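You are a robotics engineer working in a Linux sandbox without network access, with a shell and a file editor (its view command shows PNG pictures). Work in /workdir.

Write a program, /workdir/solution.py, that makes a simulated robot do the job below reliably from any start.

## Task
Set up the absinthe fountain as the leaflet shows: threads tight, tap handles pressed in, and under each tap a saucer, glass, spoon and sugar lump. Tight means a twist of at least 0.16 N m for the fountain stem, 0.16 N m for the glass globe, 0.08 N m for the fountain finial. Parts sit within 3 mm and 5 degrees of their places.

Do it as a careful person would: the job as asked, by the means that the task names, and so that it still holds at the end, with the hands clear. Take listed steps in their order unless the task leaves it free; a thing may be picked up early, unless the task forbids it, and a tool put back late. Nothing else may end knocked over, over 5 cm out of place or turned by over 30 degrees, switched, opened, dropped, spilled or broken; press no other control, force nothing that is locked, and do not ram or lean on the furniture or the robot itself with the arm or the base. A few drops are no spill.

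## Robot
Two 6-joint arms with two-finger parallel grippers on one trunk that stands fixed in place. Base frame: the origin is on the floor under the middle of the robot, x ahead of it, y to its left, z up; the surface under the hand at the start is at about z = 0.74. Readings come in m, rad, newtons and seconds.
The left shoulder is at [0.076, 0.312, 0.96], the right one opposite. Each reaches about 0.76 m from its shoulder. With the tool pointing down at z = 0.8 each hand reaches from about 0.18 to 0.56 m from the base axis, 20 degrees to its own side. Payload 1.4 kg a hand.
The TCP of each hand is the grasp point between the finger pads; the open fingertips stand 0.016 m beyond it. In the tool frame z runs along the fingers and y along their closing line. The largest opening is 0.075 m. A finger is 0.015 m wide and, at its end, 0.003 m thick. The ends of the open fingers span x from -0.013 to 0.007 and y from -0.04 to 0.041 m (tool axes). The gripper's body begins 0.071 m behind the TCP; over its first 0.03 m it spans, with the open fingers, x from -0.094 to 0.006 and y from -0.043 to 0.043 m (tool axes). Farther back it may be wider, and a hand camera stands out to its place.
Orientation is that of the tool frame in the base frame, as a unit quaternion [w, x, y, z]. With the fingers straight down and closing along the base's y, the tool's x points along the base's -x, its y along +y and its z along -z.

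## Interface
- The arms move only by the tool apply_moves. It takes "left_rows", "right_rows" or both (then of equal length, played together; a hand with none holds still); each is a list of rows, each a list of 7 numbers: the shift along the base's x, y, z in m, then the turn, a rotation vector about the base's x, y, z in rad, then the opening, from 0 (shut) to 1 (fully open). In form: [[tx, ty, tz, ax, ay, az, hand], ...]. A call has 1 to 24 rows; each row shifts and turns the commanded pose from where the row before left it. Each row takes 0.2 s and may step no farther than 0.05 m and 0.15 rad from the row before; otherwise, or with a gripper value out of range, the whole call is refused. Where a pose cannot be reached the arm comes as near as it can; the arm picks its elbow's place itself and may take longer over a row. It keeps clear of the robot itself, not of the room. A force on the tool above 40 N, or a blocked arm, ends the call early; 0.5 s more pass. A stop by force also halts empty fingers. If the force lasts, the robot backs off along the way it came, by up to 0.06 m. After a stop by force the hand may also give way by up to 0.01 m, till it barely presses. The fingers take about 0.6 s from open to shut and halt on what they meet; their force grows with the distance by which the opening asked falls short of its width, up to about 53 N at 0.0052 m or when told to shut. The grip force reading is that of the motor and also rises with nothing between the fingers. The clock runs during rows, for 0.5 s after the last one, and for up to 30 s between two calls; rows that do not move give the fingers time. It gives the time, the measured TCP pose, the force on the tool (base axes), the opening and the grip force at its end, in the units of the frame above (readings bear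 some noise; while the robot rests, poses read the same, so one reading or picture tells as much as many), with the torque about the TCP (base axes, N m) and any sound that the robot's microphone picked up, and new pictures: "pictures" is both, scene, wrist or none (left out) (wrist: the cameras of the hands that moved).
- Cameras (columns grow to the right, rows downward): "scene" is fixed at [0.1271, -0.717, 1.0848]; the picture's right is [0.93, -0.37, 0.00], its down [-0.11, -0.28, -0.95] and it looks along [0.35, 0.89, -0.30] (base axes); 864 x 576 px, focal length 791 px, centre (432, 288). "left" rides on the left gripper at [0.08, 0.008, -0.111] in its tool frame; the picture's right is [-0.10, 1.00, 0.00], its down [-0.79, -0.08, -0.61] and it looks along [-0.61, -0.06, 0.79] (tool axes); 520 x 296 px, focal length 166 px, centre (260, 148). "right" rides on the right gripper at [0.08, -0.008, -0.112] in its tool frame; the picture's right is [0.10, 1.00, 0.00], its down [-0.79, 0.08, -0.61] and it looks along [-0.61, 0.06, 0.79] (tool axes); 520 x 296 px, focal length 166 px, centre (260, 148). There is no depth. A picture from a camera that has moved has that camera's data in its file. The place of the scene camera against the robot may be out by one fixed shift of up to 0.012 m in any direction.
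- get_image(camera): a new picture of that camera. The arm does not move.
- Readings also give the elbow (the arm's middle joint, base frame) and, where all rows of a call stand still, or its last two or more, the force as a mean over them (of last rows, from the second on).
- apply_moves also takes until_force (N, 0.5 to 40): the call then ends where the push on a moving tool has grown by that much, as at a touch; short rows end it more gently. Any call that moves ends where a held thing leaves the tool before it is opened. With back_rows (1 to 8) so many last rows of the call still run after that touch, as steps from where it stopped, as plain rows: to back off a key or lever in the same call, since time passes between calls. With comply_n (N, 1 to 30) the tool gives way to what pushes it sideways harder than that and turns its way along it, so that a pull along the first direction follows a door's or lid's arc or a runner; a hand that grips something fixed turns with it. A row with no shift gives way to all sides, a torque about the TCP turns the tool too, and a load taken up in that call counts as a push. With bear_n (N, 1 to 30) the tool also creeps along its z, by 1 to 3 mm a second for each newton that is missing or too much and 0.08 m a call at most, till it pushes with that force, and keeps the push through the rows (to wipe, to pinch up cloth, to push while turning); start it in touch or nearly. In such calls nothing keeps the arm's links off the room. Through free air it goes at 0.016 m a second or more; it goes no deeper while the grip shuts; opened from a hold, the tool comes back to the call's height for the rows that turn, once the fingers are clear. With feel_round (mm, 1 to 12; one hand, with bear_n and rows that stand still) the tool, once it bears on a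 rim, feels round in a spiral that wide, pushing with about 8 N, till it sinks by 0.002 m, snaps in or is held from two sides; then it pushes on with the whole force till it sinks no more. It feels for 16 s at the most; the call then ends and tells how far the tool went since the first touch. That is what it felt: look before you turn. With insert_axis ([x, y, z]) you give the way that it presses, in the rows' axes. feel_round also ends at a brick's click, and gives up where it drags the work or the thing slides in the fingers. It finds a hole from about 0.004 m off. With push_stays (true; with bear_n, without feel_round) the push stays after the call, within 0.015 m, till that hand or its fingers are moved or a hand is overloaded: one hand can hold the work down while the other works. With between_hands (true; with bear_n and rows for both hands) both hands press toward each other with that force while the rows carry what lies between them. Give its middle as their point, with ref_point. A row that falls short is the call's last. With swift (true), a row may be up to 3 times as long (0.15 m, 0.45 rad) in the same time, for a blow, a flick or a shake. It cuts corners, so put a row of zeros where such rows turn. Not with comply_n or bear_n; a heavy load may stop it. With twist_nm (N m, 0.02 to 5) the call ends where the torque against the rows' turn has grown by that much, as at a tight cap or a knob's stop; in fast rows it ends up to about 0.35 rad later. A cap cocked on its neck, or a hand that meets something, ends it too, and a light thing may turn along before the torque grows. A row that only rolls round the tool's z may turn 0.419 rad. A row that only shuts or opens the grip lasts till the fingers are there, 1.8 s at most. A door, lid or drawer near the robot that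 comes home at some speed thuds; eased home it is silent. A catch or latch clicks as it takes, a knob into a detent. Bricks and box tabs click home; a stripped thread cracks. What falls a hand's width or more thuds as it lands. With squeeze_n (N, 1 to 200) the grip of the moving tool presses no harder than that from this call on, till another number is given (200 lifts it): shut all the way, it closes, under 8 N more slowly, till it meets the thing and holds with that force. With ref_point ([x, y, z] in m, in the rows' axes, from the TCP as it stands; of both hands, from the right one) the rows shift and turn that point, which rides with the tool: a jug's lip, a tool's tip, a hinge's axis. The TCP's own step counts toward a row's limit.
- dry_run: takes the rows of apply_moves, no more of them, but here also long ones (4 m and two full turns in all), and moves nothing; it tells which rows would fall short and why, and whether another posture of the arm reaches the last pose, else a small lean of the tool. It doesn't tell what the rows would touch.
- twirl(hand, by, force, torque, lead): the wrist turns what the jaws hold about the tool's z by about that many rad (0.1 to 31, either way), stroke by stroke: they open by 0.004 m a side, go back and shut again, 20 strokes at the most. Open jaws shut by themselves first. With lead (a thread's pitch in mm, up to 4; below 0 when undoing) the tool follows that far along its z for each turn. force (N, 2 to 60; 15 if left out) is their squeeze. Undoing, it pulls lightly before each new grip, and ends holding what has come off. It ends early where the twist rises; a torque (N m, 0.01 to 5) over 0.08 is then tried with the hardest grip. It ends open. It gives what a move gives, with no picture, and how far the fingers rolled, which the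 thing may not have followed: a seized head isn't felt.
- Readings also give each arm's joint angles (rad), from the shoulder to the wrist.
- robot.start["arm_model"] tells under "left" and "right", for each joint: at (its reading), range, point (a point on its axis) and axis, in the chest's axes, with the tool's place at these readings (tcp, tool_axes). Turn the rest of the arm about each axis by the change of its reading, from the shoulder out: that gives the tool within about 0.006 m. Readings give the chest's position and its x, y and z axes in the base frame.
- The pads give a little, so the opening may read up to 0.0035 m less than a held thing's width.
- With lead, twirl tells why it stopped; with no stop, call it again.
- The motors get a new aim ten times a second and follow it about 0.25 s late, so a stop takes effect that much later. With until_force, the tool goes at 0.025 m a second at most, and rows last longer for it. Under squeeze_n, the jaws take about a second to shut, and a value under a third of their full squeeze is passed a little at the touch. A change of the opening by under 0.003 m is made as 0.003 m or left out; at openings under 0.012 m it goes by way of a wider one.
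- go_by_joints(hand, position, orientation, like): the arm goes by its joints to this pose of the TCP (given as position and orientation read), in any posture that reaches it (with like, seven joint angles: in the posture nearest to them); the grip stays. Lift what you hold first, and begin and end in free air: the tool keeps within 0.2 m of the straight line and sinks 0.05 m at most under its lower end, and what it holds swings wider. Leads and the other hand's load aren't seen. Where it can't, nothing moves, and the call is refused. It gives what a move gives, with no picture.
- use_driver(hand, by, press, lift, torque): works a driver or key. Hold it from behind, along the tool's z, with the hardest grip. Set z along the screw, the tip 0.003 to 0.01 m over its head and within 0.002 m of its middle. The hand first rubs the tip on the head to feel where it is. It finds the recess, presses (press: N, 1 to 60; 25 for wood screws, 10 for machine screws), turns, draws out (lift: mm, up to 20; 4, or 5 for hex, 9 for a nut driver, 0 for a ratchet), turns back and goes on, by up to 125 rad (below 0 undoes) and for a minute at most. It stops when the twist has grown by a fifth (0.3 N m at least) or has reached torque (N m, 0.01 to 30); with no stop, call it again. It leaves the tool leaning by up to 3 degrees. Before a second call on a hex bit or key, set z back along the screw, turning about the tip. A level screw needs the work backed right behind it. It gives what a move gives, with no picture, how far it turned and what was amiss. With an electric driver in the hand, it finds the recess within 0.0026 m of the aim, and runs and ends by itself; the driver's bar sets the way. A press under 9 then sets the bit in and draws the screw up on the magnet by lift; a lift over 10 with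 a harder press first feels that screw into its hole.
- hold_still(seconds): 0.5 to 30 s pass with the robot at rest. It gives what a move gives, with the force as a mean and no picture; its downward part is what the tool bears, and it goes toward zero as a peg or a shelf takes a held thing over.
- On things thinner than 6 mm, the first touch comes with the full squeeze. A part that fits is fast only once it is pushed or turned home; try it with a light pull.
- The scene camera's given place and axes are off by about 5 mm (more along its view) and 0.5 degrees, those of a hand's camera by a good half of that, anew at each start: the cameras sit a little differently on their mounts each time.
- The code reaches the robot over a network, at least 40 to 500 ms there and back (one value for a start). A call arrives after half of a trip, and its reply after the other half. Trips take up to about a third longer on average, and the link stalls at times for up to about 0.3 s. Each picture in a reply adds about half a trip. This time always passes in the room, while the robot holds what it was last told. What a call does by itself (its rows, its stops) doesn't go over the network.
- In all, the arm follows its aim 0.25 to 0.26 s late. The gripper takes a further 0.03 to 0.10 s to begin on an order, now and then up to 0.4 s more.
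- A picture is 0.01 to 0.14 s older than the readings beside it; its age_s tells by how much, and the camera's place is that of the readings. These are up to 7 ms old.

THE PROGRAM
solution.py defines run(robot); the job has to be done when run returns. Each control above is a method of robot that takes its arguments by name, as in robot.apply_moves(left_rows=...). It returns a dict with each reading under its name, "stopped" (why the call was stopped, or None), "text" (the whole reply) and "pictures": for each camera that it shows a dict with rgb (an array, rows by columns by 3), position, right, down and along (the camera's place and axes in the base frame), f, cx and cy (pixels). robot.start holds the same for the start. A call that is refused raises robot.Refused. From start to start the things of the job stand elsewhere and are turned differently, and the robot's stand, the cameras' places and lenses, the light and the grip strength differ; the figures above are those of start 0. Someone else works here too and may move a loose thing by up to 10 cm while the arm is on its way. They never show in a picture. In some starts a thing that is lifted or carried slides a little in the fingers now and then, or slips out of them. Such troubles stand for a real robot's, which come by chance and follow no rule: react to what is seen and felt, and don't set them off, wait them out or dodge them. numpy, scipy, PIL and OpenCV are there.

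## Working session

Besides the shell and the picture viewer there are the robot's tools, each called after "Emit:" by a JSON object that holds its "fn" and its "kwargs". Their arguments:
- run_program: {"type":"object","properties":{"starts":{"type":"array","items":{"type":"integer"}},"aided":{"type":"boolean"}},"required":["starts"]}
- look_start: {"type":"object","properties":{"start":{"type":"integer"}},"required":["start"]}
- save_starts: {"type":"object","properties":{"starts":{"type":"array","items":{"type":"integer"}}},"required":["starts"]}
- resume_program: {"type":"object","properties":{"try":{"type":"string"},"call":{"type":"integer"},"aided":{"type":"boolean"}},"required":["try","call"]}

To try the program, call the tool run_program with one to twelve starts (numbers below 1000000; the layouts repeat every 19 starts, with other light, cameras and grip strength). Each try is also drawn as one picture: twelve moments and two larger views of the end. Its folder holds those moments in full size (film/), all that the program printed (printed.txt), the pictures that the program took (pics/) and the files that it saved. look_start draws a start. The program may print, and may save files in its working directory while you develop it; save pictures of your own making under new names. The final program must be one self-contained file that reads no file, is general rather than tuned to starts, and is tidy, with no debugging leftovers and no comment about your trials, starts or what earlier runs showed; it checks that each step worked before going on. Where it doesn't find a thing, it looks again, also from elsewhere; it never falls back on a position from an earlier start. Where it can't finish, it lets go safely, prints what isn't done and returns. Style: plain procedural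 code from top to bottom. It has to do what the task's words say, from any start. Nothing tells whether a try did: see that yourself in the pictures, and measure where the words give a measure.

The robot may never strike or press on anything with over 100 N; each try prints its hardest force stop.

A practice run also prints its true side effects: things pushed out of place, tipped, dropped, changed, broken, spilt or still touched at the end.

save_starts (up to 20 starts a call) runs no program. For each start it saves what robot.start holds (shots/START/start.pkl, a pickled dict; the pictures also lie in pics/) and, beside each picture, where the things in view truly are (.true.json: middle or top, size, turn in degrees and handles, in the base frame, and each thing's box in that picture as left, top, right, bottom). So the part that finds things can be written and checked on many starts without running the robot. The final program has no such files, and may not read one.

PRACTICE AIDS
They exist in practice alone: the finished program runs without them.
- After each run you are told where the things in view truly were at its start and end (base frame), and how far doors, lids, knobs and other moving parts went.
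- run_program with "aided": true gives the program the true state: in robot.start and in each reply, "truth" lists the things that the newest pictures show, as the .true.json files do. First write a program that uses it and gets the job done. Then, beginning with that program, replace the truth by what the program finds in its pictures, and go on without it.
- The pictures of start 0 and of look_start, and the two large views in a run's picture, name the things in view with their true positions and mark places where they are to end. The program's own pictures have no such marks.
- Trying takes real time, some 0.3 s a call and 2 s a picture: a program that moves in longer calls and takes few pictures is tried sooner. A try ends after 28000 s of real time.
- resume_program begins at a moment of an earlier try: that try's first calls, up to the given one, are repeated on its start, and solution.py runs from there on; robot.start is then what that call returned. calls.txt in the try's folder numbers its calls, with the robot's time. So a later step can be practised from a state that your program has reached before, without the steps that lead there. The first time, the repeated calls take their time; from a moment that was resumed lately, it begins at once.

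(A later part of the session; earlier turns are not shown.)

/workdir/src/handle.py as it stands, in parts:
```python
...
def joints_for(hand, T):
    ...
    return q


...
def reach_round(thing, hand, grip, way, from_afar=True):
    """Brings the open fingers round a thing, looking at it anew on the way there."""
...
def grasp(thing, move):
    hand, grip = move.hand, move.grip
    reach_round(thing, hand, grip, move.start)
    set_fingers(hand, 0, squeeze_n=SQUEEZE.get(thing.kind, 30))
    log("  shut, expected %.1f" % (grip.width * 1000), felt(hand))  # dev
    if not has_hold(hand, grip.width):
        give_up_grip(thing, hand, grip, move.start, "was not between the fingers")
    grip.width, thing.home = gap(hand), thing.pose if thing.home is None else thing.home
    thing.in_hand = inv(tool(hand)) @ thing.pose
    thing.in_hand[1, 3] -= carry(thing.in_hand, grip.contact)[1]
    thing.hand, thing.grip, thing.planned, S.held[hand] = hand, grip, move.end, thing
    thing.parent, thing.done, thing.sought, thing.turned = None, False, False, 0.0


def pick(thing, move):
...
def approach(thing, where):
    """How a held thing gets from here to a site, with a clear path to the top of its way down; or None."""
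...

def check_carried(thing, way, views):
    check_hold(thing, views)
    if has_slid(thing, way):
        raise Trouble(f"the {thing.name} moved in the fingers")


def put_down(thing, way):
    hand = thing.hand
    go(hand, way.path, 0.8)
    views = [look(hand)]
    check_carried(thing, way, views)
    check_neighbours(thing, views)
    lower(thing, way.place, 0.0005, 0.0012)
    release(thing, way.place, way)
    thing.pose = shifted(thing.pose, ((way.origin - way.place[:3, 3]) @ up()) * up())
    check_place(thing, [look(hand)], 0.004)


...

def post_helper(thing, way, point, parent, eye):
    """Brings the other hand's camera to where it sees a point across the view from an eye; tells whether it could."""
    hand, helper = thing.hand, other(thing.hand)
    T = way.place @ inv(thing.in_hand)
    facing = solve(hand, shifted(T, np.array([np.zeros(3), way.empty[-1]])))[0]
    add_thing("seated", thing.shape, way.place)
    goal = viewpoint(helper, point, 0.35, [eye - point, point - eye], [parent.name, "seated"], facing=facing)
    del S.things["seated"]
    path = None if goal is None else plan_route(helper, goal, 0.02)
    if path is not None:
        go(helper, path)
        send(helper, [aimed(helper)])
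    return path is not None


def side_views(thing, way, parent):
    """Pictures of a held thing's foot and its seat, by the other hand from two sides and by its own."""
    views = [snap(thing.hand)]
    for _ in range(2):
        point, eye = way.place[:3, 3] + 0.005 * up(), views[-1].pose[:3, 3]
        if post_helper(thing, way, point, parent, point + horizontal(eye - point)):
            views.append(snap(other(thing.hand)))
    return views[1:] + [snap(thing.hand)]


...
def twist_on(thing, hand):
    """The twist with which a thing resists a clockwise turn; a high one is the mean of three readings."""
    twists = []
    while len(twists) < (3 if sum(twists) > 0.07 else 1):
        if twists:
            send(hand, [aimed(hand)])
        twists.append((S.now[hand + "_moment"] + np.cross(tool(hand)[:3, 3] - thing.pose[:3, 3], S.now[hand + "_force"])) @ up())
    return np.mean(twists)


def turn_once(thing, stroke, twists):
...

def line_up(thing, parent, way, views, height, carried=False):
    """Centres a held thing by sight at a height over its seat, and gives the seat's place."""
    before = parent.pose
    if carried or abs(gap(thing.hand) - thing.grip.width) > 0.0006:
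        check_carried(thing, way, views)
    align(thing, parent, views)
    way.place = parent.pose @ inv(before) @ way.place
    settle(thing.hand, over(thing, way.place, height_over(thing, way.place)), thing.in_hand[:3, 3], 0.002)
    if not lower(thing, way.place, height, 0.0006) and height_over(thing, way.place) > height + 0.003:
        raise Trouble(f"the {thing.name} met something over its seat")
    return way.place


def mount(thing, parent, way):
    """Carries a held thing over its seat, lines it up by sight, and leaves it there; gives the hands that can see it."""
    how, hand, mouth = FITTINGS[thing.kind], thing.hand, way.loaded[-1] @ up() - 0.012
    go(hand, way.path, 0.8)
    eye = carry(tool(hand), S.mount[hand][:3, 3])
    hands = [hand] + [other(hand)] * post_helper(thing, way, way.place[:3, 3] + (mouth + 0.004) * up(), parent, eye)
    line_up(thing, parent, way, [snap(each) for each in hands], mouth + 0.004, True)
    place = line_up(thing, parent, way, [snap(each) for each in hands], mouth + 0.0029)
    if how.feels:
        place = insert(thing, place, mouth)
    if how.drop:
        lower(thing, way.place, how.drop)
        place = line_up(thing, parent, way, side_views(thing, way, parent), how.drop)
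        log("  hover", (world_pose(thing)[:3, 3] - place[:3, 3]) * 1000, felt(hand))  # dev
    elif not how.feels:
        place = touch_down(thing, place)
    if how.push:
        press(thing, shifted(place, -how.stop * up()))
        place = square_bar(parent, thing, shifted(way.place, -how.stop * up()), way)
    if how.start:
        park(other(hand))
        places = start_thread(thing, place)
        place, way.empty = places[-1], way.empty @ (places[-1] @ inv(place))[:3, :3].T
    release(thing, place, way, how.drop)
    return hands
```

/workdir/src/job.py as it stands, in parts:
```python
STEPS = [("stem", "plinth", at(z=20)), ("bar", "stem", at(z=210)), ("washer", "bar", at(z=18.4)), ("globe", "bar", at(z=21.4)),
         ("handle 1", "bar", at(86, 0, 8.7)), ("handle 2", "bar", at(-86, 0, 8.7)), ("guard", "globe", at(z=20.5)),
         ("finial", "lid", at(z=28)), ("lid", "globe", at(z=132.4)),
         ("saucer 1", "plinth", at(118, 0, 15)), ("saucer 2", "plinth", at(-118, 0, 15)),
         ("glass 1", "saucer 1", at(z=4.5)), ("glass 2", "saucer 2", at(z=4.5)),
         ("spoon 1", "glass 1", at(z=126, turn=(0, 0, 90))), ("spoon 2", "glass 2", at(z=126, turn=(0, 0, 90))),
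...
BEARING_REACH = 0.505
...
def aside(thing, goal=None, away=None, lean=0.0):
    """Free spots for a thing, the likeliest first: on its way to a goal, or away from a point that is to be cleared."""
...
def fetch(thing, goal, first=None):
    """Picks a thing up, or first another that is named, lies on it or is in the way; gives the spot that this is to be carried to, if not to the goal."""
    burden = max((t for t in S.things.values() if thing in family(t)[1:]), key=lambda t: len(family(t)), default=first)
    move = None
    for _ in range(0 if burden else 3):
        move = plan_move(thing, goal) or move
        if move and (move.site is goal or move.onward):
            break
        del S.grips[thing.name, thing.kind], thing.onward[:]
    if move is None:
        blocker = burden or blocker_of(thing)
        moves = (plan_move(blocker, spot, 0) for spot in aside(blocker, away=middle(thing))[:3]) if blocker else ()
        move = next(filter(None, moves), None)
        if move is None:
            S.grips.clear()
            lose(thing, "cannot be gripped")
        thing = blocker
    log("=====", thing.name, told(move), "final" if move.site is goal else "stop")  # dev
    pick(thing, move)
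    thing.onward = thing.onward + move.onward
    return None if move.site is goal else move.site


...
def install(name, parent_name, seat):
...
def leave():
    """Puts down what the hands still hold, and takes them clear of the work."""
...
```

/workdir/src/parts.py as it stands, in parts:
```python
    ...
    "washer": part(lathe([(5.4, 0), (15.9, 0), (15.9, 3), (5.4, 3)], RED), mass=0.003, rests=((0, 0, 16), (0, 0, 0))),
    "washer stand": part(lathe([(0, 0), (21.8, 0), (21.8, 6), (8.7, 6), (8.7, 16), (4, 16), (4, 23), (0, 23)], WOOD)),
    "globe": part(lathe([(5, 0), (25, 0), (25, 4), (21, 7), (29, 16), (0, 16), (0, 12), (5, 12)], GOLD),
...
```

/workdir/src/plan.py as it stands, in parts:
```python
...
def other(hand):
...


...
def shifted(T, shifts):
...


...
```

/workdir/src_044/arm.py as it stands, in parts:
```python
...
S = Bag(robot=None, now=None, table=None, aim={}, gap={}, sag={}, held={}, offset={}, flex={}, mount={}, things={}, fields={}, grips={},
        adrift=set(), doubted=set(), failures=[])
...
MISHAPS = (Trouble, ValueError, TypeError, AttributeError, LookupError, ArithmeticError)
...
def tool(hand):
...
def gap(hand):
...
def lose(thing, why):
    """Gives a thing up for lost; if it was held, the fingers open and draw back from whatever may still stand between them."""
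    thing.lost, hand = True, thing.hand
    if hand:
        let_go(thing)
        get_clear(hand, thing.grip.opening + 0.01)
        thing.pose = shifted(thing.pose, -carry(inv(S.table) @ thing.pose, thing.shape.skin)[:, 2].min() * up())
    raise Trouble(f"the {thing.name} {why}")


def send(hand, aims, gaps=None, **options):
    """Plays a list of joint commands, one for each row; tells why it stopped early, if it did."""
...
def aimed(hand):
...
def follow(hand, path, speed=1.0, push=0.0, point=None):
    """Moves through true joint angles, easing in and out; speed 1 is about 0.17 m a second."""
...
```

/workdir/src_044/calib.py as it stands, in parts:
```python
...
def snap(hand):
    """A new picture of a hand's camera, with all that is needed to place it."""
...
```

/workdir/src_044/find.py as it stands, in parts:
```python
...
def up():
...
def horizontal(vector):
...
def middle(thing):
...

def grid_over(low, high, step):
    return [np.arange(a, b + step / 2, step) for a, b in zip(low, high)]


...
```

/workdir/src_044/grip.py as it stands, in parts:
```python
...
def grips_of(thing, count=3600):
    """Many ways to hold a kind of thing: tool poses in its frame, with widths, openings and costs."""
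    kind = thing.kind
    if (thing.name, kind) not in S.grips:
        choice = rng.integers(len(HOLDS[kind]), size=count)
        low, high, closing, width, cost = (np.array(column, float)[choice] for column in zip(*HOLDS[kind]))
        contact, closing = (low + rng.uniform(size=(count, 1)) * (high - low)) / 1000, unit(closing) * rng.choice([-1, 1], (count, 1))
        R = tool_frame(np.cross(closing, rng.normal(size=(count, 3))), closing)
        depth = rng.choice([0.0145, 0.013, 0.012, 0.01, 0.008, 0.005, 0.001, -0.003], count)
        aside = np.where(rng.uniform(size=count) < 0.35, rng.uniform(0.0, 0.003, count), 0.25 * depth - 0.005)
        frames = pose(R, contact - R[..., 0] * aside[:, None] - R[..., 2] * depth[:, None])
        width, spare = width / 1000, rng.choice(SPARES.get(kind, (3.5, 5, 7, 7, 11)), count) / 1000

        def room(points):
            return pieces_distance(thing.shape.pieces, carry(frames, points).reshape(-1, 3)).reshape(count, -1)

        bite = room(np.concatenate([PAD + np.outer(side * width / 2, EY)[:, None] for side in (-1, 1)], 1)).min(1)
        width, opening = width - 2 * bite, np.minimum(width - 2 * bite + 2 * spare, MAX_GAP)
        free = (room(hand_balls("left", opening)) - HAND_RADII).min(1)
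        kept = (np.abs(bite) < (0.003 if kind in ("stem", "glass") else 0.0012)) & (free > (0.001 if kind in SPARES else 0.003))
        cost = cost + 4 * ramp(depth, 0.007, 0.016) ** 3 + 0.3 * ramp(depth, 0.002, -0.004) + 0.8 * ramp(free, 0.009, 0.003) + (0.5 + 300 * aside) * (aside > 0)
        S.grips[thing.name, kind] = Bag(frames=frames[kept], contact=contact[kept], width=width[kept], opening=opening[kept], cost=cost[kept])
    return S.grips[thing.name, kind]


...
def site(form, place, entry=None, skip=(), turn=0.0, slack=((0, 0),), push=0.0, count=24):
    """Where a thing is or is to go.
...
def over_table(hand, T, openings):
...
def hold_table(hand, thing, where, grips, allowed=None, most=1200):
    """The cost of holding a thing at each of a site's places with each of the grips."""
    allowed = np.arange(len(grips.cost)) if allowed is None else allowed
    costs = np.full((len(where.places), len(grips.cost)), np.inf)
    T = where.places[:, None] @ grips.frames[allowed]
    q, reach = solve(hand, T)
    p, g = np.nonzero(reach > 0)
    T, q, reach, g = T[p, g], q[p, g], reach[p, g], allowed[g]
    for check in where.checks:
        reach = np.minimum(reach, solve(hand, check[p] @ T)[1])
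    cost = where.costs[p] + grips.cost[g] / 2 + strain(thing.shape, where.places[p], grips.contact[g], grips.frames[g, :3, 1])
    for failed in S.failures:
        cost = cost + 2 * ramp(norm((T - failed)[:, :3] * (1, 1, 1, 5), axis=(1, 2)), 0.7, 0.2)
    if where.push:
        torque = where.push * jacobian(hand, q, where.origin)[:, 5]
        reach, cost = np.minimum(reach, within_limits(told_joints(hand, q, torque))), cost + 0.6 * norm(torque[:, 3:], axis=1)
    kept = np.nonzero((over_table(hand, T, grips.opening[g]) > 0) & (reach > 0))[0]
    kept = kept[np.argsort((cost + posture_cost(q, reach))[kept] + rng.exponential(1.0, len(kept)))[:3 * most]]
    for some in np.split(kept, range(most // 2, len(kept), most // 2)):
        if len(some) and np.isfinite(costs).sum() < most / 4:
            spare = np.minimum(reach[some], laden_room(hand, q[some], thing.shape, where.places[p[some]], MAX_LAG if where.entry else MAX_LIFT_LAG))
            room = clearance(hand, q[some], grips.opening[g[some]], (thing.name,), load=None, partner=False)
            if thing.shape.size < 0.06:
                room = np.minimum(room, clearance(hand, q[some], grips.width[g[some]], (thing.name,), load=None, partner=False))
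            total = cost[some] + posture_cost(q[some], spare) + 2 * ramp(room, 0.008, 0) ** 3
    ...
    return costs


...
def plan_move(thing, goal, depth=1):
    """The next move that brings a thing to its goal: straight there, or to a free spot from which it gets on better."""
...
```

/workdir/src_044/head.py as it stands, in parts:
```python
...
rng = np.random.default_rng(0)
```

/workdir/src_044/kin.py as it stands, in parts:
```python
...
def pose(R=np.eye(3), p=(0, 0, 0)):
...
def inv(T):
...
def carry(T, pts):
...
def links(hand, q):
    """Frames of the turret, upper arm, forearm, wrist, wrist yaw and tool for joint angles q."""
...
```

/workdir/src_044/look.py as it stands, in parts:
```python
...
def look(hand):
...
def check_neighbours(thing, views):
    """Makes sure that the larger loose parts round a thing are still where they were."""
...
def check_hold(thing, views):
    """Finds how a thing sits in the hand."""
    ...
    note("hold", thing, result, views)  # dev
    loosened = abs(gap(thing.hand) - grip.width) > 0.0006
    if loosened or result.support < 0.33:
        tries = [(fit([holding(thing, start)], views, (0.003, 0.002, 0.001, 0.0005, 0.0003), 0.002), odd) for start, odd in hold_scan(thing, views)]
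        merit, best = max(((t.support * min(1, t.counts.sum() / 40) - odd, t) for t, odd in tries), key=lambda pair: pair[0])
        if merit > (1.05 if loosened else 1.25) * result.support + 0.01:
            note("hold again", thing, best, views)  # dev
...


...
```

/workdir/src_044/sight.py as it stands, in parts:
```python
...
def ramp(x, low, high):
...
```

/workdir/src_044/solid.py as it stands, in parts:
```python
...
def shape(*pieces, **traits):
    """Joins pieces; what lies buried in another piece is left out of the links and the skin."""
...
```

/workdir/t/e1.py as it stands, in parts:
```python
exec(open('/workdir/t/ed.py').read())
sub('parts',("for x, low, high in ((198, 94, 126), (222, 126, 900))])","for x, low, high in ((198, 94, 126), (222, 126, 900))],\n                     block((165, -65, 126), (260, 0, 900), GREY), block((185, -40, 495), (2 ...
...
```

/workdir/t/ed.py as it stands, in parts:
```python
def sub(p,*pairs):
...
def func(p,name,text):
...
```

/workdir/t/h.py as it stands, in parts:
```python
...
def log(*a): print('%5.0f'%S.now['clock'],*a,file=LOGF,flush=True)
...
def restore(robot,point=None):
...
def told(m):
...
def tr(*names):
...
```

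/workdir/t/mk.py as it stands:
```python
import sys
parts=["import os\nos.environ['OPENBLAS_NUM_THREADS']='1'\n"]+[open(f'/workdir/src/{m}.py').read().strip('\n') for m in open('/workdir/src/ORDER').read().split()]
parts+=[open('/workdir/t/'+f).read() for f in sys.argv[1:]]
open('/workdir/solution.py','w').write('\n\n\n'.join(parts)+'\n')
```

```bash
cd /workdir; cat > t/e2.py <<'E'
exec(open('/workdir/t/ed.py').read())
sub('look',("    loosened = abs(gap(thing.hand) - grip.width) > 0.0006\n    if loosened or result.support < 0.33:",
 "    loosened, plain = abs(gap(thing.hand) - grip.width) > 0.0006, len(views) > 1 or thing.shape.size > 0.04\n    if loosened or result.support < (0.6 if plain else 0.33):"),
 ("if merit > (1.05 if loosened else 1.25) * result.support + 0.01:","if merit > (1.05 if loosened else 1.12 if plain else 1.25) * result.support + 0.01:"))
sub('grip',("        frames = pose(R, contact - R[..., 0] * aside[:, None]",
'''        if kind in ("washer", "spoon"):
            skims, slope = (R[:, 2, 2] < -0.7) & (rng.uniform(size=count) < 0.4), R[:, 2, 0]
            aside[skims] = (-0.0015 - 0.006 * np.clip(slope / 0.15, -1, 1))[skims]
            depth[skims] = (0.016 + (contact[:, 2] - 0.0004 - slope * aside + np.minimum(0.006 * slope, -0.009 * slope)) / R[:, 2, 2])[skims]
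            cost[skims] += 1
        frames = pose(R, contact - R[..., 0] * aside[:, None]'''),
 ('''"""Many ways to hold a kind of thing: tool poses in its frame, with widths, openings and costs."""''',
  '''"""Many ways to hold a kind of thing: tool poses in its frame, with widths, openings and costs.

    For a flat thing some of them skim the plane that it lies on with a corner of the fingertips.
    """'''),
 ("    if where.push:\n        torque",'''    if thing.kind == "sugar":
        cost = cost + 2 * ramp(carry(T, S.mount[hand][:3, 3])[:, 2] - where.origin[2], 0, -0.05)
    if where.push:
        torque'''))
sub('job',("    move = None\n    for _ in range(0 if burden","    move, thing.pose = None, shifted(thing.pose, max(-height_over_table(thing), 0) * up())\n    for _ in range(0 if burden"))
sub('arm',("-carry(inv(S.table) @ thing.pose, thing.shape.skin)[:, 2].min() * up())","-height_over_table(thing) * up())"))
sub('find',("def grid_over(","def height_over_table(thing):\n    return carry(inv(S.table) @ thing.pose, thing.shape.links[:, 0])[:, 2].min()\n\n\ndef grid_over("))
sub('handle',("    reach_round(thing, hand, grip, move.start)\n",'''    reach_round(thing, hand, grip, move.start)
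    if carry(inv(S.table), middle(thing))[2] < 0.004:
        follow(hand, joints_for(hand, thing.pose @ grip.frame), 0.25, 2.5)
'''),
 ("    views = [look(hand)]\n    check_carried(thing, way, views)\n    check_neighbours(thing, views)\n    lower",
  "    send(hand, [aimed(hand)])\n    views = side_views(thing, way, middle(thing), [], thing.shape.centre[2] > 0.05)\n    check_carried(thing, way, views)\n    check_neighbours(thing, views)\n    lower"),
 ("def post_helper(thing, way, point, parent, eye):","def post_helper(thing, way, point, skip, sight):"),
 ("sees a point across the view from an eye;","sees a point across another line of sight;"),
 ('[eye - point, point - eye], [parent.name, "seated"]','[sight, -sight], [*skip, "seated"]'),
 ("def line_up(thing, parent, way, views, height, carried=False):","def line_up(thing, parent, way, views, height):"),
 ("    if carried or abs(gap(thing.hand) - thing.grip.width) > 0.0006:\n        check_carried(thing, way, views)\n","    check_carried(thing, way, views)\n"),
 ('''    eye = carry(tool(hand), S.mount[hand][:3, 3])
    hands = [hand] + [other(hand)] * post_helper(thing, way, way.place[:3, 3] + (mouth + 0.004) * up(), parent, eye)
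    line_up(thing, parent, way, [snap(each) for each in hands], mouth + 0.004, True)
    place = line_up(thing, parent, way, [snap(each) for each in hands], mouth + 0.0029)
''','''    views = side_views(thing, way, way.place[:3, 3] + (mouth + 0.004) * up(), [parent.name], 1)
    point, hands = line_up(thing, parent, way, views, mouth + 0.004)[:3, 3] + (mouth + 0.004) * up(), [view.hand for view in views[::-1]]
    place = line_up(thing, parent, way, side_views(thing, way, point, [parent.name], how.feels, len(hands) > 1), mouth + 0.0029)
'''),
 ("side_views(thing, way, parent), how.drop)","side_views(thing, way, way.place[:3, 3] + 0.005 * up(), [parent.name], 2), how.drop)"))
func('handle','side_views','''def side_views(thing, way, point, skip, count, posted=False):
    """Pictures of a held thing and a point near it: by the other hand from new sides and, if posted, from where it is, then by its own."""
    helper = other(thing.hand)
    views = [snap(helper)] if posted else []
    for _ in range(count):
        eye = views[-1].pose[:3, 3] if views else carry(tool(thing.hand), S.mount[thing.hand][:3, 3])
        if post_helper(thing, way, point, skip, horizontal(eye - point)):
            views.append(snap(helper))
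    return views + [snap(thing.hand)]
''')
E
python3 t/e2.py; grep -n "def snap" -A22 src/calib.py; grep -n "def shape" -A25 src/solid.py; (python3 t/g8.py "range(0,19,2)" all > t/o0.txt 2>&1 &  python3 t/g8.py "range(1,19,2)" all > t/o1.txt 2>&1; wait); cat t/o0.txt t/o1.txt | cut -c1-140
```

```text
12:def snap(hand):
13-    """A new picture of a hand's camera, with all that is needed to place it."""
14-    picture = S.robot.get_image(camera=hand)["pictures"][hand]
15-    view = Bag(hand=hand, rgb=np.asarray(picture["rgb"], np.uint8), f=picture["f"], read=read_joints(hand), gap=gap(hand),
16-               centre=np.array([picture["cx"], picture["cy"]]) - 0.5, torque=borne_torque(hand),
17-               time=S.now["clock"], gaps={h: gap(h) for h in HANDS}, facing=read_joints(other(hand)),
18-               facing_torque=borne_torque(other(hand)))
19-    place_view(view)
20-    prepare(view)
21-    return view
22-
23-
24-def place_view(view, play=0.0):
25-    view.q = view.read + S.offset[view.hand] + S.flex[view.hand] * view.torque + play
26-    view.tool = fk(view.hand, view.q)
27-    view.pose = view.tool @ S.mount[view.hand]
28-    partner = other(view.hand)
29-    q = view.facing + S.offset[partner] + S.flex[partner] * view.facing_torque
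30-    view.tools = {view.hand: view.tool, partner: fk(partner, q)}
31-    view.arm = np.c_[arm_balls(partner, q, 0), RADII][np.r_[:ARM_COUNT, -7:0]]
32-
33-
34-def project(view, points):
100:def shape(*pieces, **traits):
101-    """Joins pieces; what lies buried in another piece is left out of the links and the skin."""
102-    links, skins, materials, paints = [], [], [], []
103-    for piece in pieces:
104-        R, rest = piece.place[:3, :3], [p for p in pieces if p is not piece]
105-        alike = [p for p in rest if p.material == piece.material]
106-        own = (piece.links.reshape(-1, 3) @ R.T).reshape(-1, 4, 3) + np.outer((1, 0, 1, 0), piece.place[:3, 3])
107-        lean = 0.0005 * (own[:, 1] - own[:, 3])
108-        kept = (pieces_distance(rest, own[:, 0]) > -0.0004) & (
109-            np.minimum(pieces_distance(alike, own[:, 0] + lean), pieces_distance(alike, own[:, 0] - lean)) > -0.0002)
110-        links.append(own[kept])
111-        materials += [piece.material] * kept.sum()
112-        skin = np.c_[carry(piece.place, piece.skin[:, :3]), piece.skin[:, 3:] @ R.T]
113-        skins.append(skin[(pieces_distance(rest, skin[:, :3] + 0.001 * skin[:, 3:]) > 0) & piece.solid])
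114-        paints += [piece.material] * len(skins[-1])
115-    links, skin = np.concatenate(links), np.concatenate(skins)
116-    box = np.array([f(np.r_[links[:, 0], skin[:, :3]], 0) for f in (np.min, np.max)])
117-    size = norm(box[1] - box[0]) / 2
118-    few = thinned(skin[:, :3], np.clip(size / 9, 0.003, 0.008))
119-    crease = (norm(links[:, 0] - links[:, 2], axis=1) < 1e-6) & ((links[:, 1] * links[:, 3]).sum(1) < 0.85)
120-    tangents = np.concatenate([links[:, 1::2], -(links[:, ::2] * links[:, 1::2]).sum(2, keepdims=True)], 2)
121-    return Bag(pieces=pieces, links=np.float32(links), tangents=np.float32(tangents.transpose(1, 2, 0)).copy(), crease=crease, materials=np.array(materials), skin=skin[few, :3],
122-               sparse=skin[thinned(skin[:, :3], np.clip(size / 4, 0.005, 0.02)), :3], normals=skin[few, 3:], paints=np.array(paints)[few], centre=box.mean(0), size=size,
123-               corners=np.stack(np.meshgrid(*box.T), -1).reshape(-1, 3), **traits)
124-
125-
 0 stem       2.4s l c1.3 z97 p64/60 => r c2.0 z81 p58/26
 0 handle 2   2.1s r c2.3 z21 p86/86 => l c5.5 z21 p79/-4
 0 sugar 2    5.8s r c1.6 z11 p88/88 => l c4.0 z11 p74/71
 2 stem       4.0s l c5.4 z87 p45/22 => l c0.6 z204 p46/46
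 2 handle 1   2.2s l c2.0 z24 p86/85 => l c6.6 z25 p60/17
 2 handle 2   2.4s l c2.3 z22 p86/86 => l c6.1 z20 p60/15
 2 sugar 1    7.8s r c1.6 z12 p78/77 => l c1.8 z12 p67/68
 2 sugar 2    6.3s r c1.4 z11 p89/89 => l c2.0 z12 p65/65
 4 stem      37.2s glass 1 l c1.5 z90 p14/14 => l c2.5 z95 p63/19 => l c0.6 z204 p71/71
 4 globe      6.7s r c7.3 z3 p35/42 => l c2.4 z138 p15/40
 4 handle 2   8.4s r c2.5 z20 p69/69 => r c5.4 z21 p79/-3
 4 finial     4.3s l c1.8 z16 p78/77 => l c1.5 z17 p63/27
 4 sugar 2   14.9s r c1.3 z11 p88/89 => l c2.8 z12 p62/63
 6 handle 2   1.9s r c3.3 z21 p58/56 => l c6.1 z20 p66/9
 6 sugar 2    6.4s r c1.6 z11 p88/88 => l c2.1 z12 p68/68
 8 stem      64.0s l c7.4 z147 p28/23 => l c0.6 z91 p24/24
 8 handle 1   2.1s r c2.4 z22 p77/76 => l c6.0 z24 p67/10
 8 finial     3.2s r c1.7 z18 p70/69 => r c1.6 z17 p64/27
 8 sugar 2    5.4s r c1.9 z11 p86/86 => l c3.5 z12 p68/66
10 stem      56.0s glass 1 l c1.8 z87 p17/17 => l c6.2 z133 p48/16 => l c0.6 z205 p42/42
10 globe      6.6s r c2.3 z137 p11/24 => l c1.5 z138 p11/11
10 handle 2   2.3s r c3.0 z20 p86/85 => l c5.4 z20 p66/10
10 sugar 1    5.1s r c1.6 z10 p88/86 => r c2.3 z12 p45/44
10 sugar 2    5.2s r c1.5 z11 p89/89 => l c3.9 z12 p65/63
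12 stem       3.5s l c2.5 z91 p61/20 => l c0.6 z205 p42/42
12 handle 1   2.1s l c2.8 z23 p69/67 => l c6.0 z24 p66/10
12 handle 2   2.6s r c2.5 z21 p79/78 => l c5.2 z21 p78/-3
12 sugar 2    5.3s r c1.6 z11 p89/89 => l c3.6 z12 p67/66
14 stem       5.6s l c7.5 z130 p30/39 => l c0.6 z205 p70/70
14 globe      7.1s r c7.0 z3 p36/33 => r c6.0 z136 p21/-11
14 handle 2  11.1s r c2.4 z22 p87/87 => l c7.1 z20 p61/15
14 sugar 2    6.8s r c1.6 z11 p88/88 => l c1.8 z12 p64/65
16 handle 2   1.8s r c2.1 z22 p87/87 => l c5.2 z21 p79/-3
16 finial     2.1s r c7.3 z18 p43/39
16 sugar 2    5.0s r c1.6 z11 p88/88 => l c3.7 z11 p73/71
18 handle 2   2.1s r c3.6 z21 p75/74 => l c6.7 z20 p61/15
18 sugar 2    5.9s r c1.3 z11 p89/88 => l c1.9 z12 p65/65
 1 stem       6.1s l c1.7 z95 p61/87 => l c2.9 z94 p69/16
 1 handle 2   2.0s r c2.0 z21 p85/85 => l c5.1 z22 p77/-2
 1 sugar 2    5.2s r c1.6 z11 p89/89 => l c3.4 z12 p72/70
 3 handle 1   2.6s l c2.1 z22 p89/89 => r c5.3 z21 p74/2
 3 handle 2   2.0s r c2.3 z21 p83/83 => l c5.7 z23 p69/5
 3 lid        1.9s r c0.4 z47 p61/62 => l c0.4 z44 p31/30
 3 sugar 2    6.2s r c1.3 z12 p84/84 => l c3.4 z12 p72/70
 5 handle 1   2.1s r c2.1 z22 p89/89 => r c4.1 z23 p82/-6
 5 handle 2   2.4s l c3.3 z20 p63/61 => l c5.4 z22 p77/-2
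 5 sugar 2    7.0s r c1.9 z11 p77/76 => l c3.0 z11 p69/68
 7 handle 1   3.5s r c3.3 z20 p56/56 => r c4.9 z23 p78/-3
 7 handle 2   4.0s r c3.3 z22 p86/87 => l c6.5 z23 p66/9
 7 saucer 1  20.0s l c3.9 z16 p29/30 NOROUTE
 9 stem      16.4s l c6.1 z86 p30/69 => r c1.3 z90 p75/12 => l c0.6 z205 p36/36
 9 handle 2   3.0s r c1.7 z21 p87/86 => l c5.6 z21 p64/11
 9 finial     3.1s r c1.5 z16 p87/86 => r c1.6 z17 p53/36
 9 sugar 2    9.2s r c1.3 z12 p84/84 => l c2.7 z11 p69/68
11 stem       7.0s l c2.8 z95 p61/60 => r c1.2 z82 p63/24
11 globe      7.3s r c6.8 z2 p33/41 => l c2.4 z137 p10/26
11 handle 2   1.7s r c2.9 z24 p74/74 => l c5.4 z22 p78/-2
11 sugar 2    6.1s r c1.4 z12 p84/84 => l c3.6 z12 p74/70
13 stem       4.8s l c1.7 z97 p62/60 => l c1.7 z99 p55/31
13 globe      4.3s l c7.2 z137 p34/-15
13 handle 2   1.7s r c2.1 z22 p76/77 => l c7.1 z22 p63/12
13 guard      5.1s r c1.0 z109 p64/64 => l c2.5 z109 p36/36
13 sugar 2    6.9s r c1.4 z12 p84/84 => l c1.9 z11 p69/68
15 handle 1   2.4s l c2.7 z20 p85/86 => l c5.9 z21 p63/13
15 handle 2   1.8s r c1.9 z21 p87/86 => l c5.2 z22 p77/-2
15 guard      3.6s r c1.0 z107 p22/22 => l c2.4 z109 p36/36
17 handle 2   1.7s r c1.7 z21 p86/86 => l c5.7 z21 p65/11
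17 sugar 2    5.9s r c1.5 z12 p83/83 => l c3.4 z12 p73/70
```

```bash
cd /workdir; python3 t/g8.py "[7,7,7,7]" "saucer 1,saucer 2" | cut -c1-140; cat t/x26.py; cat t/x24.py
```

```text
 7 saucer 1   2.8s l c4.3 z16 p33/33
 7 saucer 2   4.5s l c3.3 z15 p35/36
 7 saucer 1   3.0s l c3.8 z16 p35/35
 7 saucer 2   5.2s l c3.3 z15 p35/36
 7 saucer 1   2.5s l c3.8 z15 p35/36
 7 saucer 2   2.4s l c3.2 z16 p35/36
 7 saucer 1   1.5s l c3.8 z15 p35/36
 7 saucer 2   7.4s l c3.3 z15 p35/36
def ghost_tower():
    ghosts={n:add_thing('ghost '+n,S.things[n].shape,np.eye(4)) for n,p,seat in STEPS[:2]+STEPS[3:6]}
    for n,p,seat in STEPS[:2]+STEPS[3:6]: ghosts[n].pose=(ghosts[p].pose if p in ghosts else S.things[p].pose)@seat;ghosts[n].since=1e9
def main(robot):
    restore(robot);ghost_tower()
    for n,p,seat in STEPS[9:]:
        try:
            install(n,p,seat);t=S.things[n]
            if t.kind!='saucer': t.parent=None;t.done=False;install(n,p,seat)
        except (Trouble,Impasse) as e: log('FAILED',n,e);break
def ghost_tower():
    ghosts={n:add_thing('ghost '+n,S.things[n].shape,np.eye(4)) for n,p,seat in STEPS[:2]+STEPS[3:6]}
    for n,p,seat in STEPS[:2]+STEPS[3:6]: ghosts[n].pose=(ghosts[p].pose if p in ghosts else S.things[p].pose)@seat;ghosts[n].since=1e9
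def main(robot):
    restore(robot);ghost_tower();data=[]
    for n,p,seat in STEPS[9:]:
        try: install(n,p,seat)
        except (Trouble,Impasse) as e: log('FAILED',n,e);break
        t=S.things[n];first=len(SHOTS)
        if t.kind in('saucer','glass'):
            V=glance(carry(t.pose,np.array([0,0,.015])),5 if t.kind=='glass' else 2,skip=[x.name for x in family(t)]);kept=t.pose;inspect(t,V);t.pose=kept
        T=truth_now();data.append((n,first,len(SHOTS),T));pickle.dump(data,open('truth.pkl','wb'))
        log(' '.join('%s %s %s/%s'%(x['name'].split()[-1],np.rint(np.array(x['centre'])*1000).astype(int),x.get('yaw'),x.get('tilt')) for x in T if x['name'].split()[-1] in('plinth',t.kind.replace('sugar','lump'))))
```

```bash
cd /workdir; cat > t/x27.py <<'E'
def shuttle(name):
    t=S.things[name];home=t.pose
    for goals in (lambda:aside(t)[:8],lambda:[site(t.shape,home,0.03,("room","rack","washer stand"))]*2):
        for spot in goals():
            move=plan_move(t,spot,0)
            if move and move.site is spot: break
        if not move: log('NO MOVE',name);return
        log('=====',name,told(move),'tip %.1f'%(1000*over_table(move.hand,(move.start.place@move.grip.frame)[None],np.array([move.grip.opening]))[0]))
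        pick(t,move);log('lifted',tr(t.kind));put_down(t,approach(t,move.site));log('put',tr(t.kind))
def main(robot):
    global BEARING_REACH
    restore(robot);BEARING_REACH=.45
    for n in ('washer','spoon 1'):
        try: shuttle(n)
        except MISHAPS as e: log('FAILED',n,traceback.format_exc());leave()
    install(*STEPS[7])
E
python3 t/mk.py h.py x27.py
```

```text
(no output)
```

Emit:
{"fn": "run_program", "kwargs": {"starts": [0,5,2,9,11,17], "aided": true}}

```text
start 0: the program ran to its end; ended at 137 s after 101 calls; force stops 0; side effects: af lid is still touched; picture: runs/045_start0/film.png
truly, at the start (base frame, m): marble plinth middle [0.481, 0.239, 0.756], turned -88.0 degrees; tap bar middle [0.37, 0.23, 0.777], turned -90.0 degrees; rubber washer middle [0.358, 0.446, 0.757], turned -112.0 degrees; ice guard middle [0.486, -0.133, 0.796], turned -138.0 degrees; fountain lid middle [0.501, -0.024, 0.758], turned -90.0 degrees; bistro saucer middle [0.39, 0.774, 0.75], turned 50.0 degrees; absinthe glass middle [0.652, 0.642, 0.802], turned 125.0 degrees; absinthe spoon middle [0.481, 0.603, 0.753], turned -168.0 degrees; sugar lump middle [0.381, -0.181, 0.752], turned -136.0 degrees; bistro saucer middle [0.534, 0.718, 0.75], turned -86.0 degrees; absinthe glass middle [0.668, 0.755, 0.802], turned 88.0 degrees; absinthe spoon middle [0.498, 0.525, 0.753], turned -168.0 degrees; sugar lump middle [0.363, -0.21, 0.752], turned -106.0 degrees; fountain stem middle [0.629, 0.508, 0.759], turned 24.0 degrees; glass globe middle [0.631, -0.15, 0.797], turned 84.0 degrees; fountain finial middle [0.313, 0.112, 0.751], turned 42.0 degrees
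truly, at the end (base frame, m): marble plinth middle [0.481, 0.239, 0.756], turned -88.0 degrees; tap bar middle [0.37, 0.23, 0.777], turned -90.0 degrees; rubber washer middle [0.373, 0.506, 0.741], turned -107.0 degrees; ice guard middle [0.486, -0.133, 0.796], turned -138.0 degrees; fountain lid middle [0.464, -0.2, 0.789], turned -110.0 degrees; bistro saucer middle [0.39, 0.774, 0.75], turned 50.0 degrees; absinthe glass middle [0.652, 0.642, 0.802], turned 125.0 degrees; absinthe spoon middle [0.481, 0.603, 0.753], turned -168.0 degrees; sugar lump middle [0.381, -0.181, 0.752], turned -136.0 degrees; bistro saucer middle [0.534, 0.718, 0.75], turned -86.0 degrees; absinthe glass middle [0.668, 0.755, 0.802], turned 88.0 degrees; absinthe spoon middle [0.498, 0.525, 0.753], turned -168.0 degrees; sugar lump middle [0.363, -0.21, 0.752], turned -106.0 degrees; fountain stem middle [0.629, 0.508, 0.759], turned 24.0 degrees; glass globe middle [0.631, -0.15, 0.797], turned 84.0 degrees; fountain finial middle [0.313, 0.112, 0.751], turned 42.0 degrees
py", line 2309, in side_views
    for _ in range(count):
             ~~~~~^^^^^^^
TypeError: 'numpy.bool' object cannot be interpreted as an integer

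start 5: the program ran to its end; ended at 151 s after 101 calls; force stops 0; side effects: af lid is still touched; picture: runs/045_start5/film.png
truly, at the start (base frame, m): marble plinth middle [0.481, 0.224, 0.756], turned -90.0 degrees; tap bar middle [0.351, 0.246, 0.777], turned -85.0 degrees; rubber washer middle [0.35, 0.442, 0.757], turned -110.0 degrees; ice guard middle [0.468, -0.293, 0.796], turned 174.0 degrees; fountain lid middle [0.493, -0.024, 0.758], turned -107.0 degrees; bistro saucer middle [0.417, 0.741, 0.75], turned -84.0 degrees; absinthe glass middle [0.665, 0.591, 0.802], turned 6.0 degrees; absinthe spoon middle [0.526, 0.564, 0.753], turned 178.0 degrees; sugar lump middle [0.474, -0.186, 0.752], turned -92.0 degrees; bistro saucer middle [0.547, 0.713, 0.75], turned -97.0 degrees; absinthe glass middle [0.67, 0.727, 0.802], turned 0.0 degrees; absinthe spoon middle [0.523, 0.484, 0.753], turned 178.0 degrees; sugar lump middle [0.482, -0.219, 0.752], turned -62.0 degrees; fountain stem middle [0.718, 0.498, 0.86], turned -155.0 degrees; glass globe middle [0.679, -0.152, 0.797], turned 169.0 degrees; fountain finial middle [0.545, -0.116, 0.751], turned -4.0 degrees
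truly, at the end (base frame, m): marble plinth middle [0.481, 0.224, 0.756], turned -90.0 degrees; rubber washer middle [0.351, 0.51, 0.741], turned -81.0 degrees; ice guard middle [0.468, -0.293, 0.796], turned 174.0 degrees; fountain lid middle [0.395, -0.318, 0.79], turned -177.0 degrees; bistro saucer middle [0.417, 0.741, 0.75], turned -84.0 degrees; absinthe glass middle [0.665, 0.591, 0.802], turned 6.0 degrees; absinthe spoon middle [0.526, 0.564, 0.753], turned 178.0 degrees; sugar lump middle [0.474, -0.186, 0.752], turned -92.0 degrees; bistro saucer middle [0.547, 0.713, 0.75], turned -97.0 degrees; absinthe glass middle [0.67, 0.727, 0.802], turned 0.0 degrees; absinthe spoon middle [0.523, 0.483, 0.753], turned 178.0 degrees; sugar lump middle [0.482, -0.219, 0.752], turned -62.0 degrees; fountain stem middle [0.718, 0.498, 0.86], turned -155.0 degrees; glass globe middle [0.679, -0.152, 0.797], turned 169.0 degrees; fountain finial middle [0.545, -0.116, 0.751], turned -4.0 degrees; tap handle middle [0.398, -0.166, 0.748], turned 74.0 degrees
py", line 2309, in side_views
    for _ in range(count):
             ~~~~~^^^^^^^
TypeError: 'numpy.bool' object cannot be interpreted as an integer

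start 2: the program ran to its end; ended at 133 s after 106 calls; force stops 0; side effects: af lid is still touched; picture: runs/045_start2/film.png
truly, at the start (base frame, m): marble plinth middle [0.384, 0.313, 0.756], turned 89.0 degrees; tap bar middle [0.265, 0.303, 0.777], turned -96.0 degrees; rubber washer middle [0.27, 0.568, 0.757], turned -106.0 degrees; ice guard middle [0.469, -0.048, 0.796], turned -29.0 degrees; fountain lid middle [0.529, -0.15, 0.758], turned -60.0 degrees; bistro saucer middle [0.29, 0.831, 0.75], turned -85.0 degrees; absinthe glass middle [0.614, 0.667, 0.802], turned 5.0 degrees; absinthe spoon middle [0.405, 0.665, 0.753], turned -178.0 degrees; sugar lump middle [0.307, -0.164, 0.752], turned -109.0 degrees; bistro saucer middle [0.481, 0.818, 0.75], turned -101.0 degrees; absinthe glass middle [0.602, 0.807, 0.802], turned -65.0 degrees; absinthe spoon middle [0.408, 0.585, 0.753], turned -178.0 degrees; sugar lump middle [0.305, -0.198, 0.752], turned -79.0 degrees; fountain stem middle [0.571, 0.59, 0.76], turned -96.0 degrees; glass globe middle [0.636, 0.047, 0.797], turned -7.0 degrees; fountain finial middle [0.415, -0.141, 0.751], turned -52.0 degrees
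truly, at the end (base frame, m): marble plinth middle [0.384, 0.313, 0.756], turned 89.0 degrees; tap bar middle [0.265, 0.303, 0.777], turned -96.0 degrees; ice guard middle [0.469, -0.048, 0.796], turned -29.0 degrees; fountain lid middle [0.461, -0.207, 0.786], turned -60.0 degrees; bistro saucer middle [0.29, 0.831, 0.75], turned -85.0 degrees; absinthe glass middle [0.614, 0.667, 0.802], turned 5.0 degrees; absinthe spoon middle [0.405, 0.665, 0.753], turned -178.0 degrees; sugar lump middle [0.307, -0.164, 0.752], turned -109.0 degrees; bistro saucer middle [0.481, 0.818, 0.75], turned -101.0 degrees; absinthe glass middle [0.602, 0.807, 0.802], turned -65.0 degrees; absinthe spoon middle [0.309, 0.693, 0.741], turned -104.0 degrees; sugar lump middle [0.305, -0.198, 0.752], turned -79.0 degrees; fountain stem middle [0.571, 0.59, 0.76], turned -96.0 degrees; glass globe middle [0.636, 0.047, 0.797], turned -7.0 degrees; fountain finial middle [0.415, -0.141, 0.751], turned -52.0 degrees; tap handle middle [0.325, 0.056, 0.748], turned -163.0 degrees
py", line 2309, in side_views
    for _ in range(count):
             ~~~~~^^^^^^^
TypeError: 'numpy.bool' object cannot be interpreted as an integer

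start 9: the program ran to its end; ended at 133 s after 104 calls; force stops 0; side effects: af lid is still touched; picture: runs/045_start9/film.png
truly, at the start (base frame, m): marble plinth middle [0.428, 0.284, 0.756], turned 89.0 degrees; tap bar middle [0.32, 0.23, 0.777], turned -90.0 degrees; rubber washer middle [0.32, 0.455, 0.757], turned -90.0 degrees; ice guard middle [0.575, -0.257, 0.796], turned -54.0 degrees; fountain lid middle [0.47, -0.016, 0.758], turned -130.0 degrees; bistro saucer middle [0.326, 0.73, 0.75], turned 49.0 degrees; absinthe glass middle [0.612, 0.529, 0.802], turned -97.0 degrees; absinthe spoon middle [0.443, 0.6, 0.753], turned -180.0 degrees; sugar lump middle [0.33, -0.223, 0.752], turned -105.0 degrees; bistro saucer middle [0.485, 0.72, 0.75], turned -90.0 degrees; absinthe glass middle [0.619, 0.685, 0.802], turned -90.0 degrees; absinthe spoon middle [0.443, 0.52, 0.753], turned -180.0 degrees; sugar lump middle [0.33, -0.257, 0.752], turned -75.0 degrees; fountain stem middle [0.616, 0.773, 0.755], turned 31.0 degrees; glass globe middle [0.652, -0.073, 0.797], turned -25.0 degrees; fountain finial middle [0.529, -0.117, 0.751], turned -162.0 degrees
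truly, at the end (base frame, m): marble plinth middle [0.428, 0.284, 0.756], turned 89.0 degrees; tap bar middle [0.32, 0.23, 0.777], turned -90.0 degrees; ice guard middle [0.575, -0.257, 0.796], turned -54.0 degrees; fountain lid middle [0.369, 0.041, 0.787], turned -128.0 degrees; bistro saucer middle [0.326, 0.73, 0.75], turned 49.0 degrees; absinthe glass middle [0.612, 0.529, 0.802], turned -97.0 degrees; sugar lump middle [0.33, -0.223, 0.752], turned -105.0 degrees; bistro saucer middle [0.485, 0.72, 0.75], turned -90.0 degrees; absinthe spoon middle [0.43, 0.52, 0.753], turned -180.0 degrees; sugar lump middle [0.33, -0.257, 0.752], turned -75.0 degrees; fountain stem middle [0.616, 0.773, 0.755], turned 31.0 degrees; glass globe middle [0.652, -0.073, 0.797], turned -25.0 degrees; fountain finial middle [0.529, -0.117, 0.751], turned -162.0 degrees; tap handle middle [0.293, 0.035, 0.748], turned -74.0 degrees; tap handle middle [0.427, -0.246, 0.748], turned -149.0 degrees; key holder middle [0.32, -0.06, 0.749], turned -90.0 degrees
py", line 2309, in side_views
    for _ in range(count):
             ~~~~~^^^^^^^
TypeError: 'numpy.bool' object cannot be interpreted as an integer

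start 11: the program ran to its end; ended at 173 s after 121 calls; force stops 0; side effects: af lid is still touched; picture: runs/045_start11/film.png
truly, at the start (base frame, m): marble plinth middle [0.49, 0.243, 0.756], turned -93.0 degrees; tap bar middle [0.362, 0.273, 0.777], turned -89.0 degrees; rubber washer middle [0.367, 0.46, 0.757], turned -84.0 degrees; ice guard middle [0.535, -0.237, 0.796], turned -62.0 degrees; fountain lid middle [0.514, -0.111, 0.758], turned -9.0 degrees; bistro saucer middle [0.392, 0.762, 0.75], turned -178.0 degrees; absinthe glass middle [0.699, 0.625, 0.802], turned 16.0 degrees; absinthe spoon middle [0.481, 0.589, 0.753], turned -173.0 degrees; sugar lump middle [0.399, -0.267, 0.752], turned -111.0 degrees; bistro saucer middle [0.547, 0.727, 0.75], turned -100.0 degrees; absinthe glass middle [0.683, 0.747, 0.802], turned 125.0 degrees; absinthe spoon middle [0.49, 0.51, 0.753], turned -173.0 degrees; sugar lump middle [0.395, -0.301, 0.752], turned -81.0 degrees; fountain stem middle [0.666, 0.485, 0.76], turned -67.0 degrees; glass globe middle [0.668, -0.154, 0.797], turned 123.0 degrees; fountain finial middle [0.361, 0.067, 0.751], turned 95.0 degrees
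truly, at the end (base frame, m): marble plinth middle [0.49, 0.243, 0.756], turned -93.0 degrees; tap bar middle [0.362, 0.273, 0.777], turned -89.0 degrees; rubber washer middle [0.367, 0.461, 0.757], turned -84.0 degrees; ice guard middle [0.535, -0.237, 0.796], turned -62.0 degrees; fountain lid middle [0.437, -0.167, 0.785], turned -25.0 degrees; bistro saucer middle [0.392, 0.762, 0.75], turned -178.0 degrees; absinthe glass middle [0.699, 0.625, 0.802], turned 16.0 degrees; absinthe spoon middle [0.481, 0.589, 0.753], turned -173.0 degrees; sugar lump middle [0.399, -0.267, 0.752], turned -111.0 degrees; bistro saucer middle [0.547, 0.727, 0.75], turned -100.0 degrees; absinthe glass middle [0.683, 0.747, 0.802], turned 125.0 degrees; absinthe spoon middle [0.49, 0.51, 0.753], turned -173.0 degrees; sugar lump middle [0.395, -0.301, 0.752], turned -81.0 degrees; fountain stem middle [0.666, 0.485, 0.76], turned -67.0 degrees; glass globe middle [0.668, -0.154, 0.797], turned 123.0 degrees; fountain finial middle [0.361, 0.067, 0.751], turned 95.0 degrees
py", line 2309, in side_views
    for _ in range(count):
             ~~~~~^^^^^^^
TypeError: 'numpy.bool' object cannot be interpreted as an integer

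start 17: the program ran to its end; ended at 139 s after 106 calls; force stops 0; side effects: af lid is still touched; picture: runs/045_start17/film.png
truly, at the start (base frame, m): marble plinth middle [0.445, 0.243, 0.756], turned -94.0 degrees; tap bar middle [0.312, 0.284, 0.777], turned -90.0 degrees; rubber washer middle [0.324, 0.477, 0.757], turned -92.0 degrees; ice guard middle [0.535, -0.251, 0.796], turned 71.0 degrees; fountain lid middle [0.457, -0.018, 0.758], turned -170.0 degrees; bistro saucer middle [0.301, 0.714, 0.75], turned -42.0 degrees; absinthe glass middle [0.603, 0.619, 0.802], turned -107.0 degrees; absinthe spoon middle [0.455, 0.587, 0.753], turned -177.0 degrees; sugar lump middle [0.337, -0.202, 0.752], turned -98.0 degrees; bistro saucer middle [0.471, 0.722, 0.75], turned 149.0 degrees; absinthe glass middle [0.626, 0.729, 0.802], turned 159.0 degrees; absinthe spoon middle [0.459, 0.507, 0.753], turned -177.0 degrees; sugar lump middle [0.341, -0.236, 0.752], turned -68.0 degrees; fountain stem middle [0.683, 0.51, 0.86], turned -147.0 degrees; glass globe middle [0.647, -0.13, 0.797], turned 179.0 degrees; fountain finial middle [0.491, -0.116, 0.751], turned 14.0 degrees
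truly, at the end (base frame, m): marble plinth middle [0.445, 0.243, 0.756], turned -94.0 degrees; tap bar middle [0.312, 0.284, 0.777], turned -90.0 degrees; rubber washer middle [0.346, 0.55, 0.741], turned -105.0 degrees; ice guard middle [0.535, -0.251, 0.796], turned 71.0 degrees; fountain lid middle [0.427, -0.092, 0.787], turned -178.0 degrees; bistro saucer middle [0.301, 0.714, 0.75], turned -42.0 degrees; absinthe glass middle [0.603, 0.619, 0.802], turned -107.0 degrees; absinthe spoon middle [0.455, 0.587, 0.753], turned -177.0 degrees; sugar lump middle [0.337, -0.202, 0.752], turned -98.0 degrees; bistro saucer middle [0.471, 0.722, 0.75], turned 149.0 degrees; absinthe glass middle [0.626, 0.729, 0.802], turned 159.0 degrees; absinthe spoon middle [0.451, 0.507, 0.753], turned -177.0 degrees; sugar lump middle [0.341, -0.236, 0.752], turned -68.0 degrees; fountain stem middle [0.683, 0.51, 0.86], turned -147.0 degrees; glass globe middle [0.647, -0.13, 0.797], turned 179.0 degrees; fountain finial middle [0.491, -0.116, 0.751], turned 14.0 degrees
py", line 2309, in side_views
    for _ in range(count):
             ~~~~~^^^^^^^
TypeError: 'numpy.bool' object cannot be interpreted as an integer
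```

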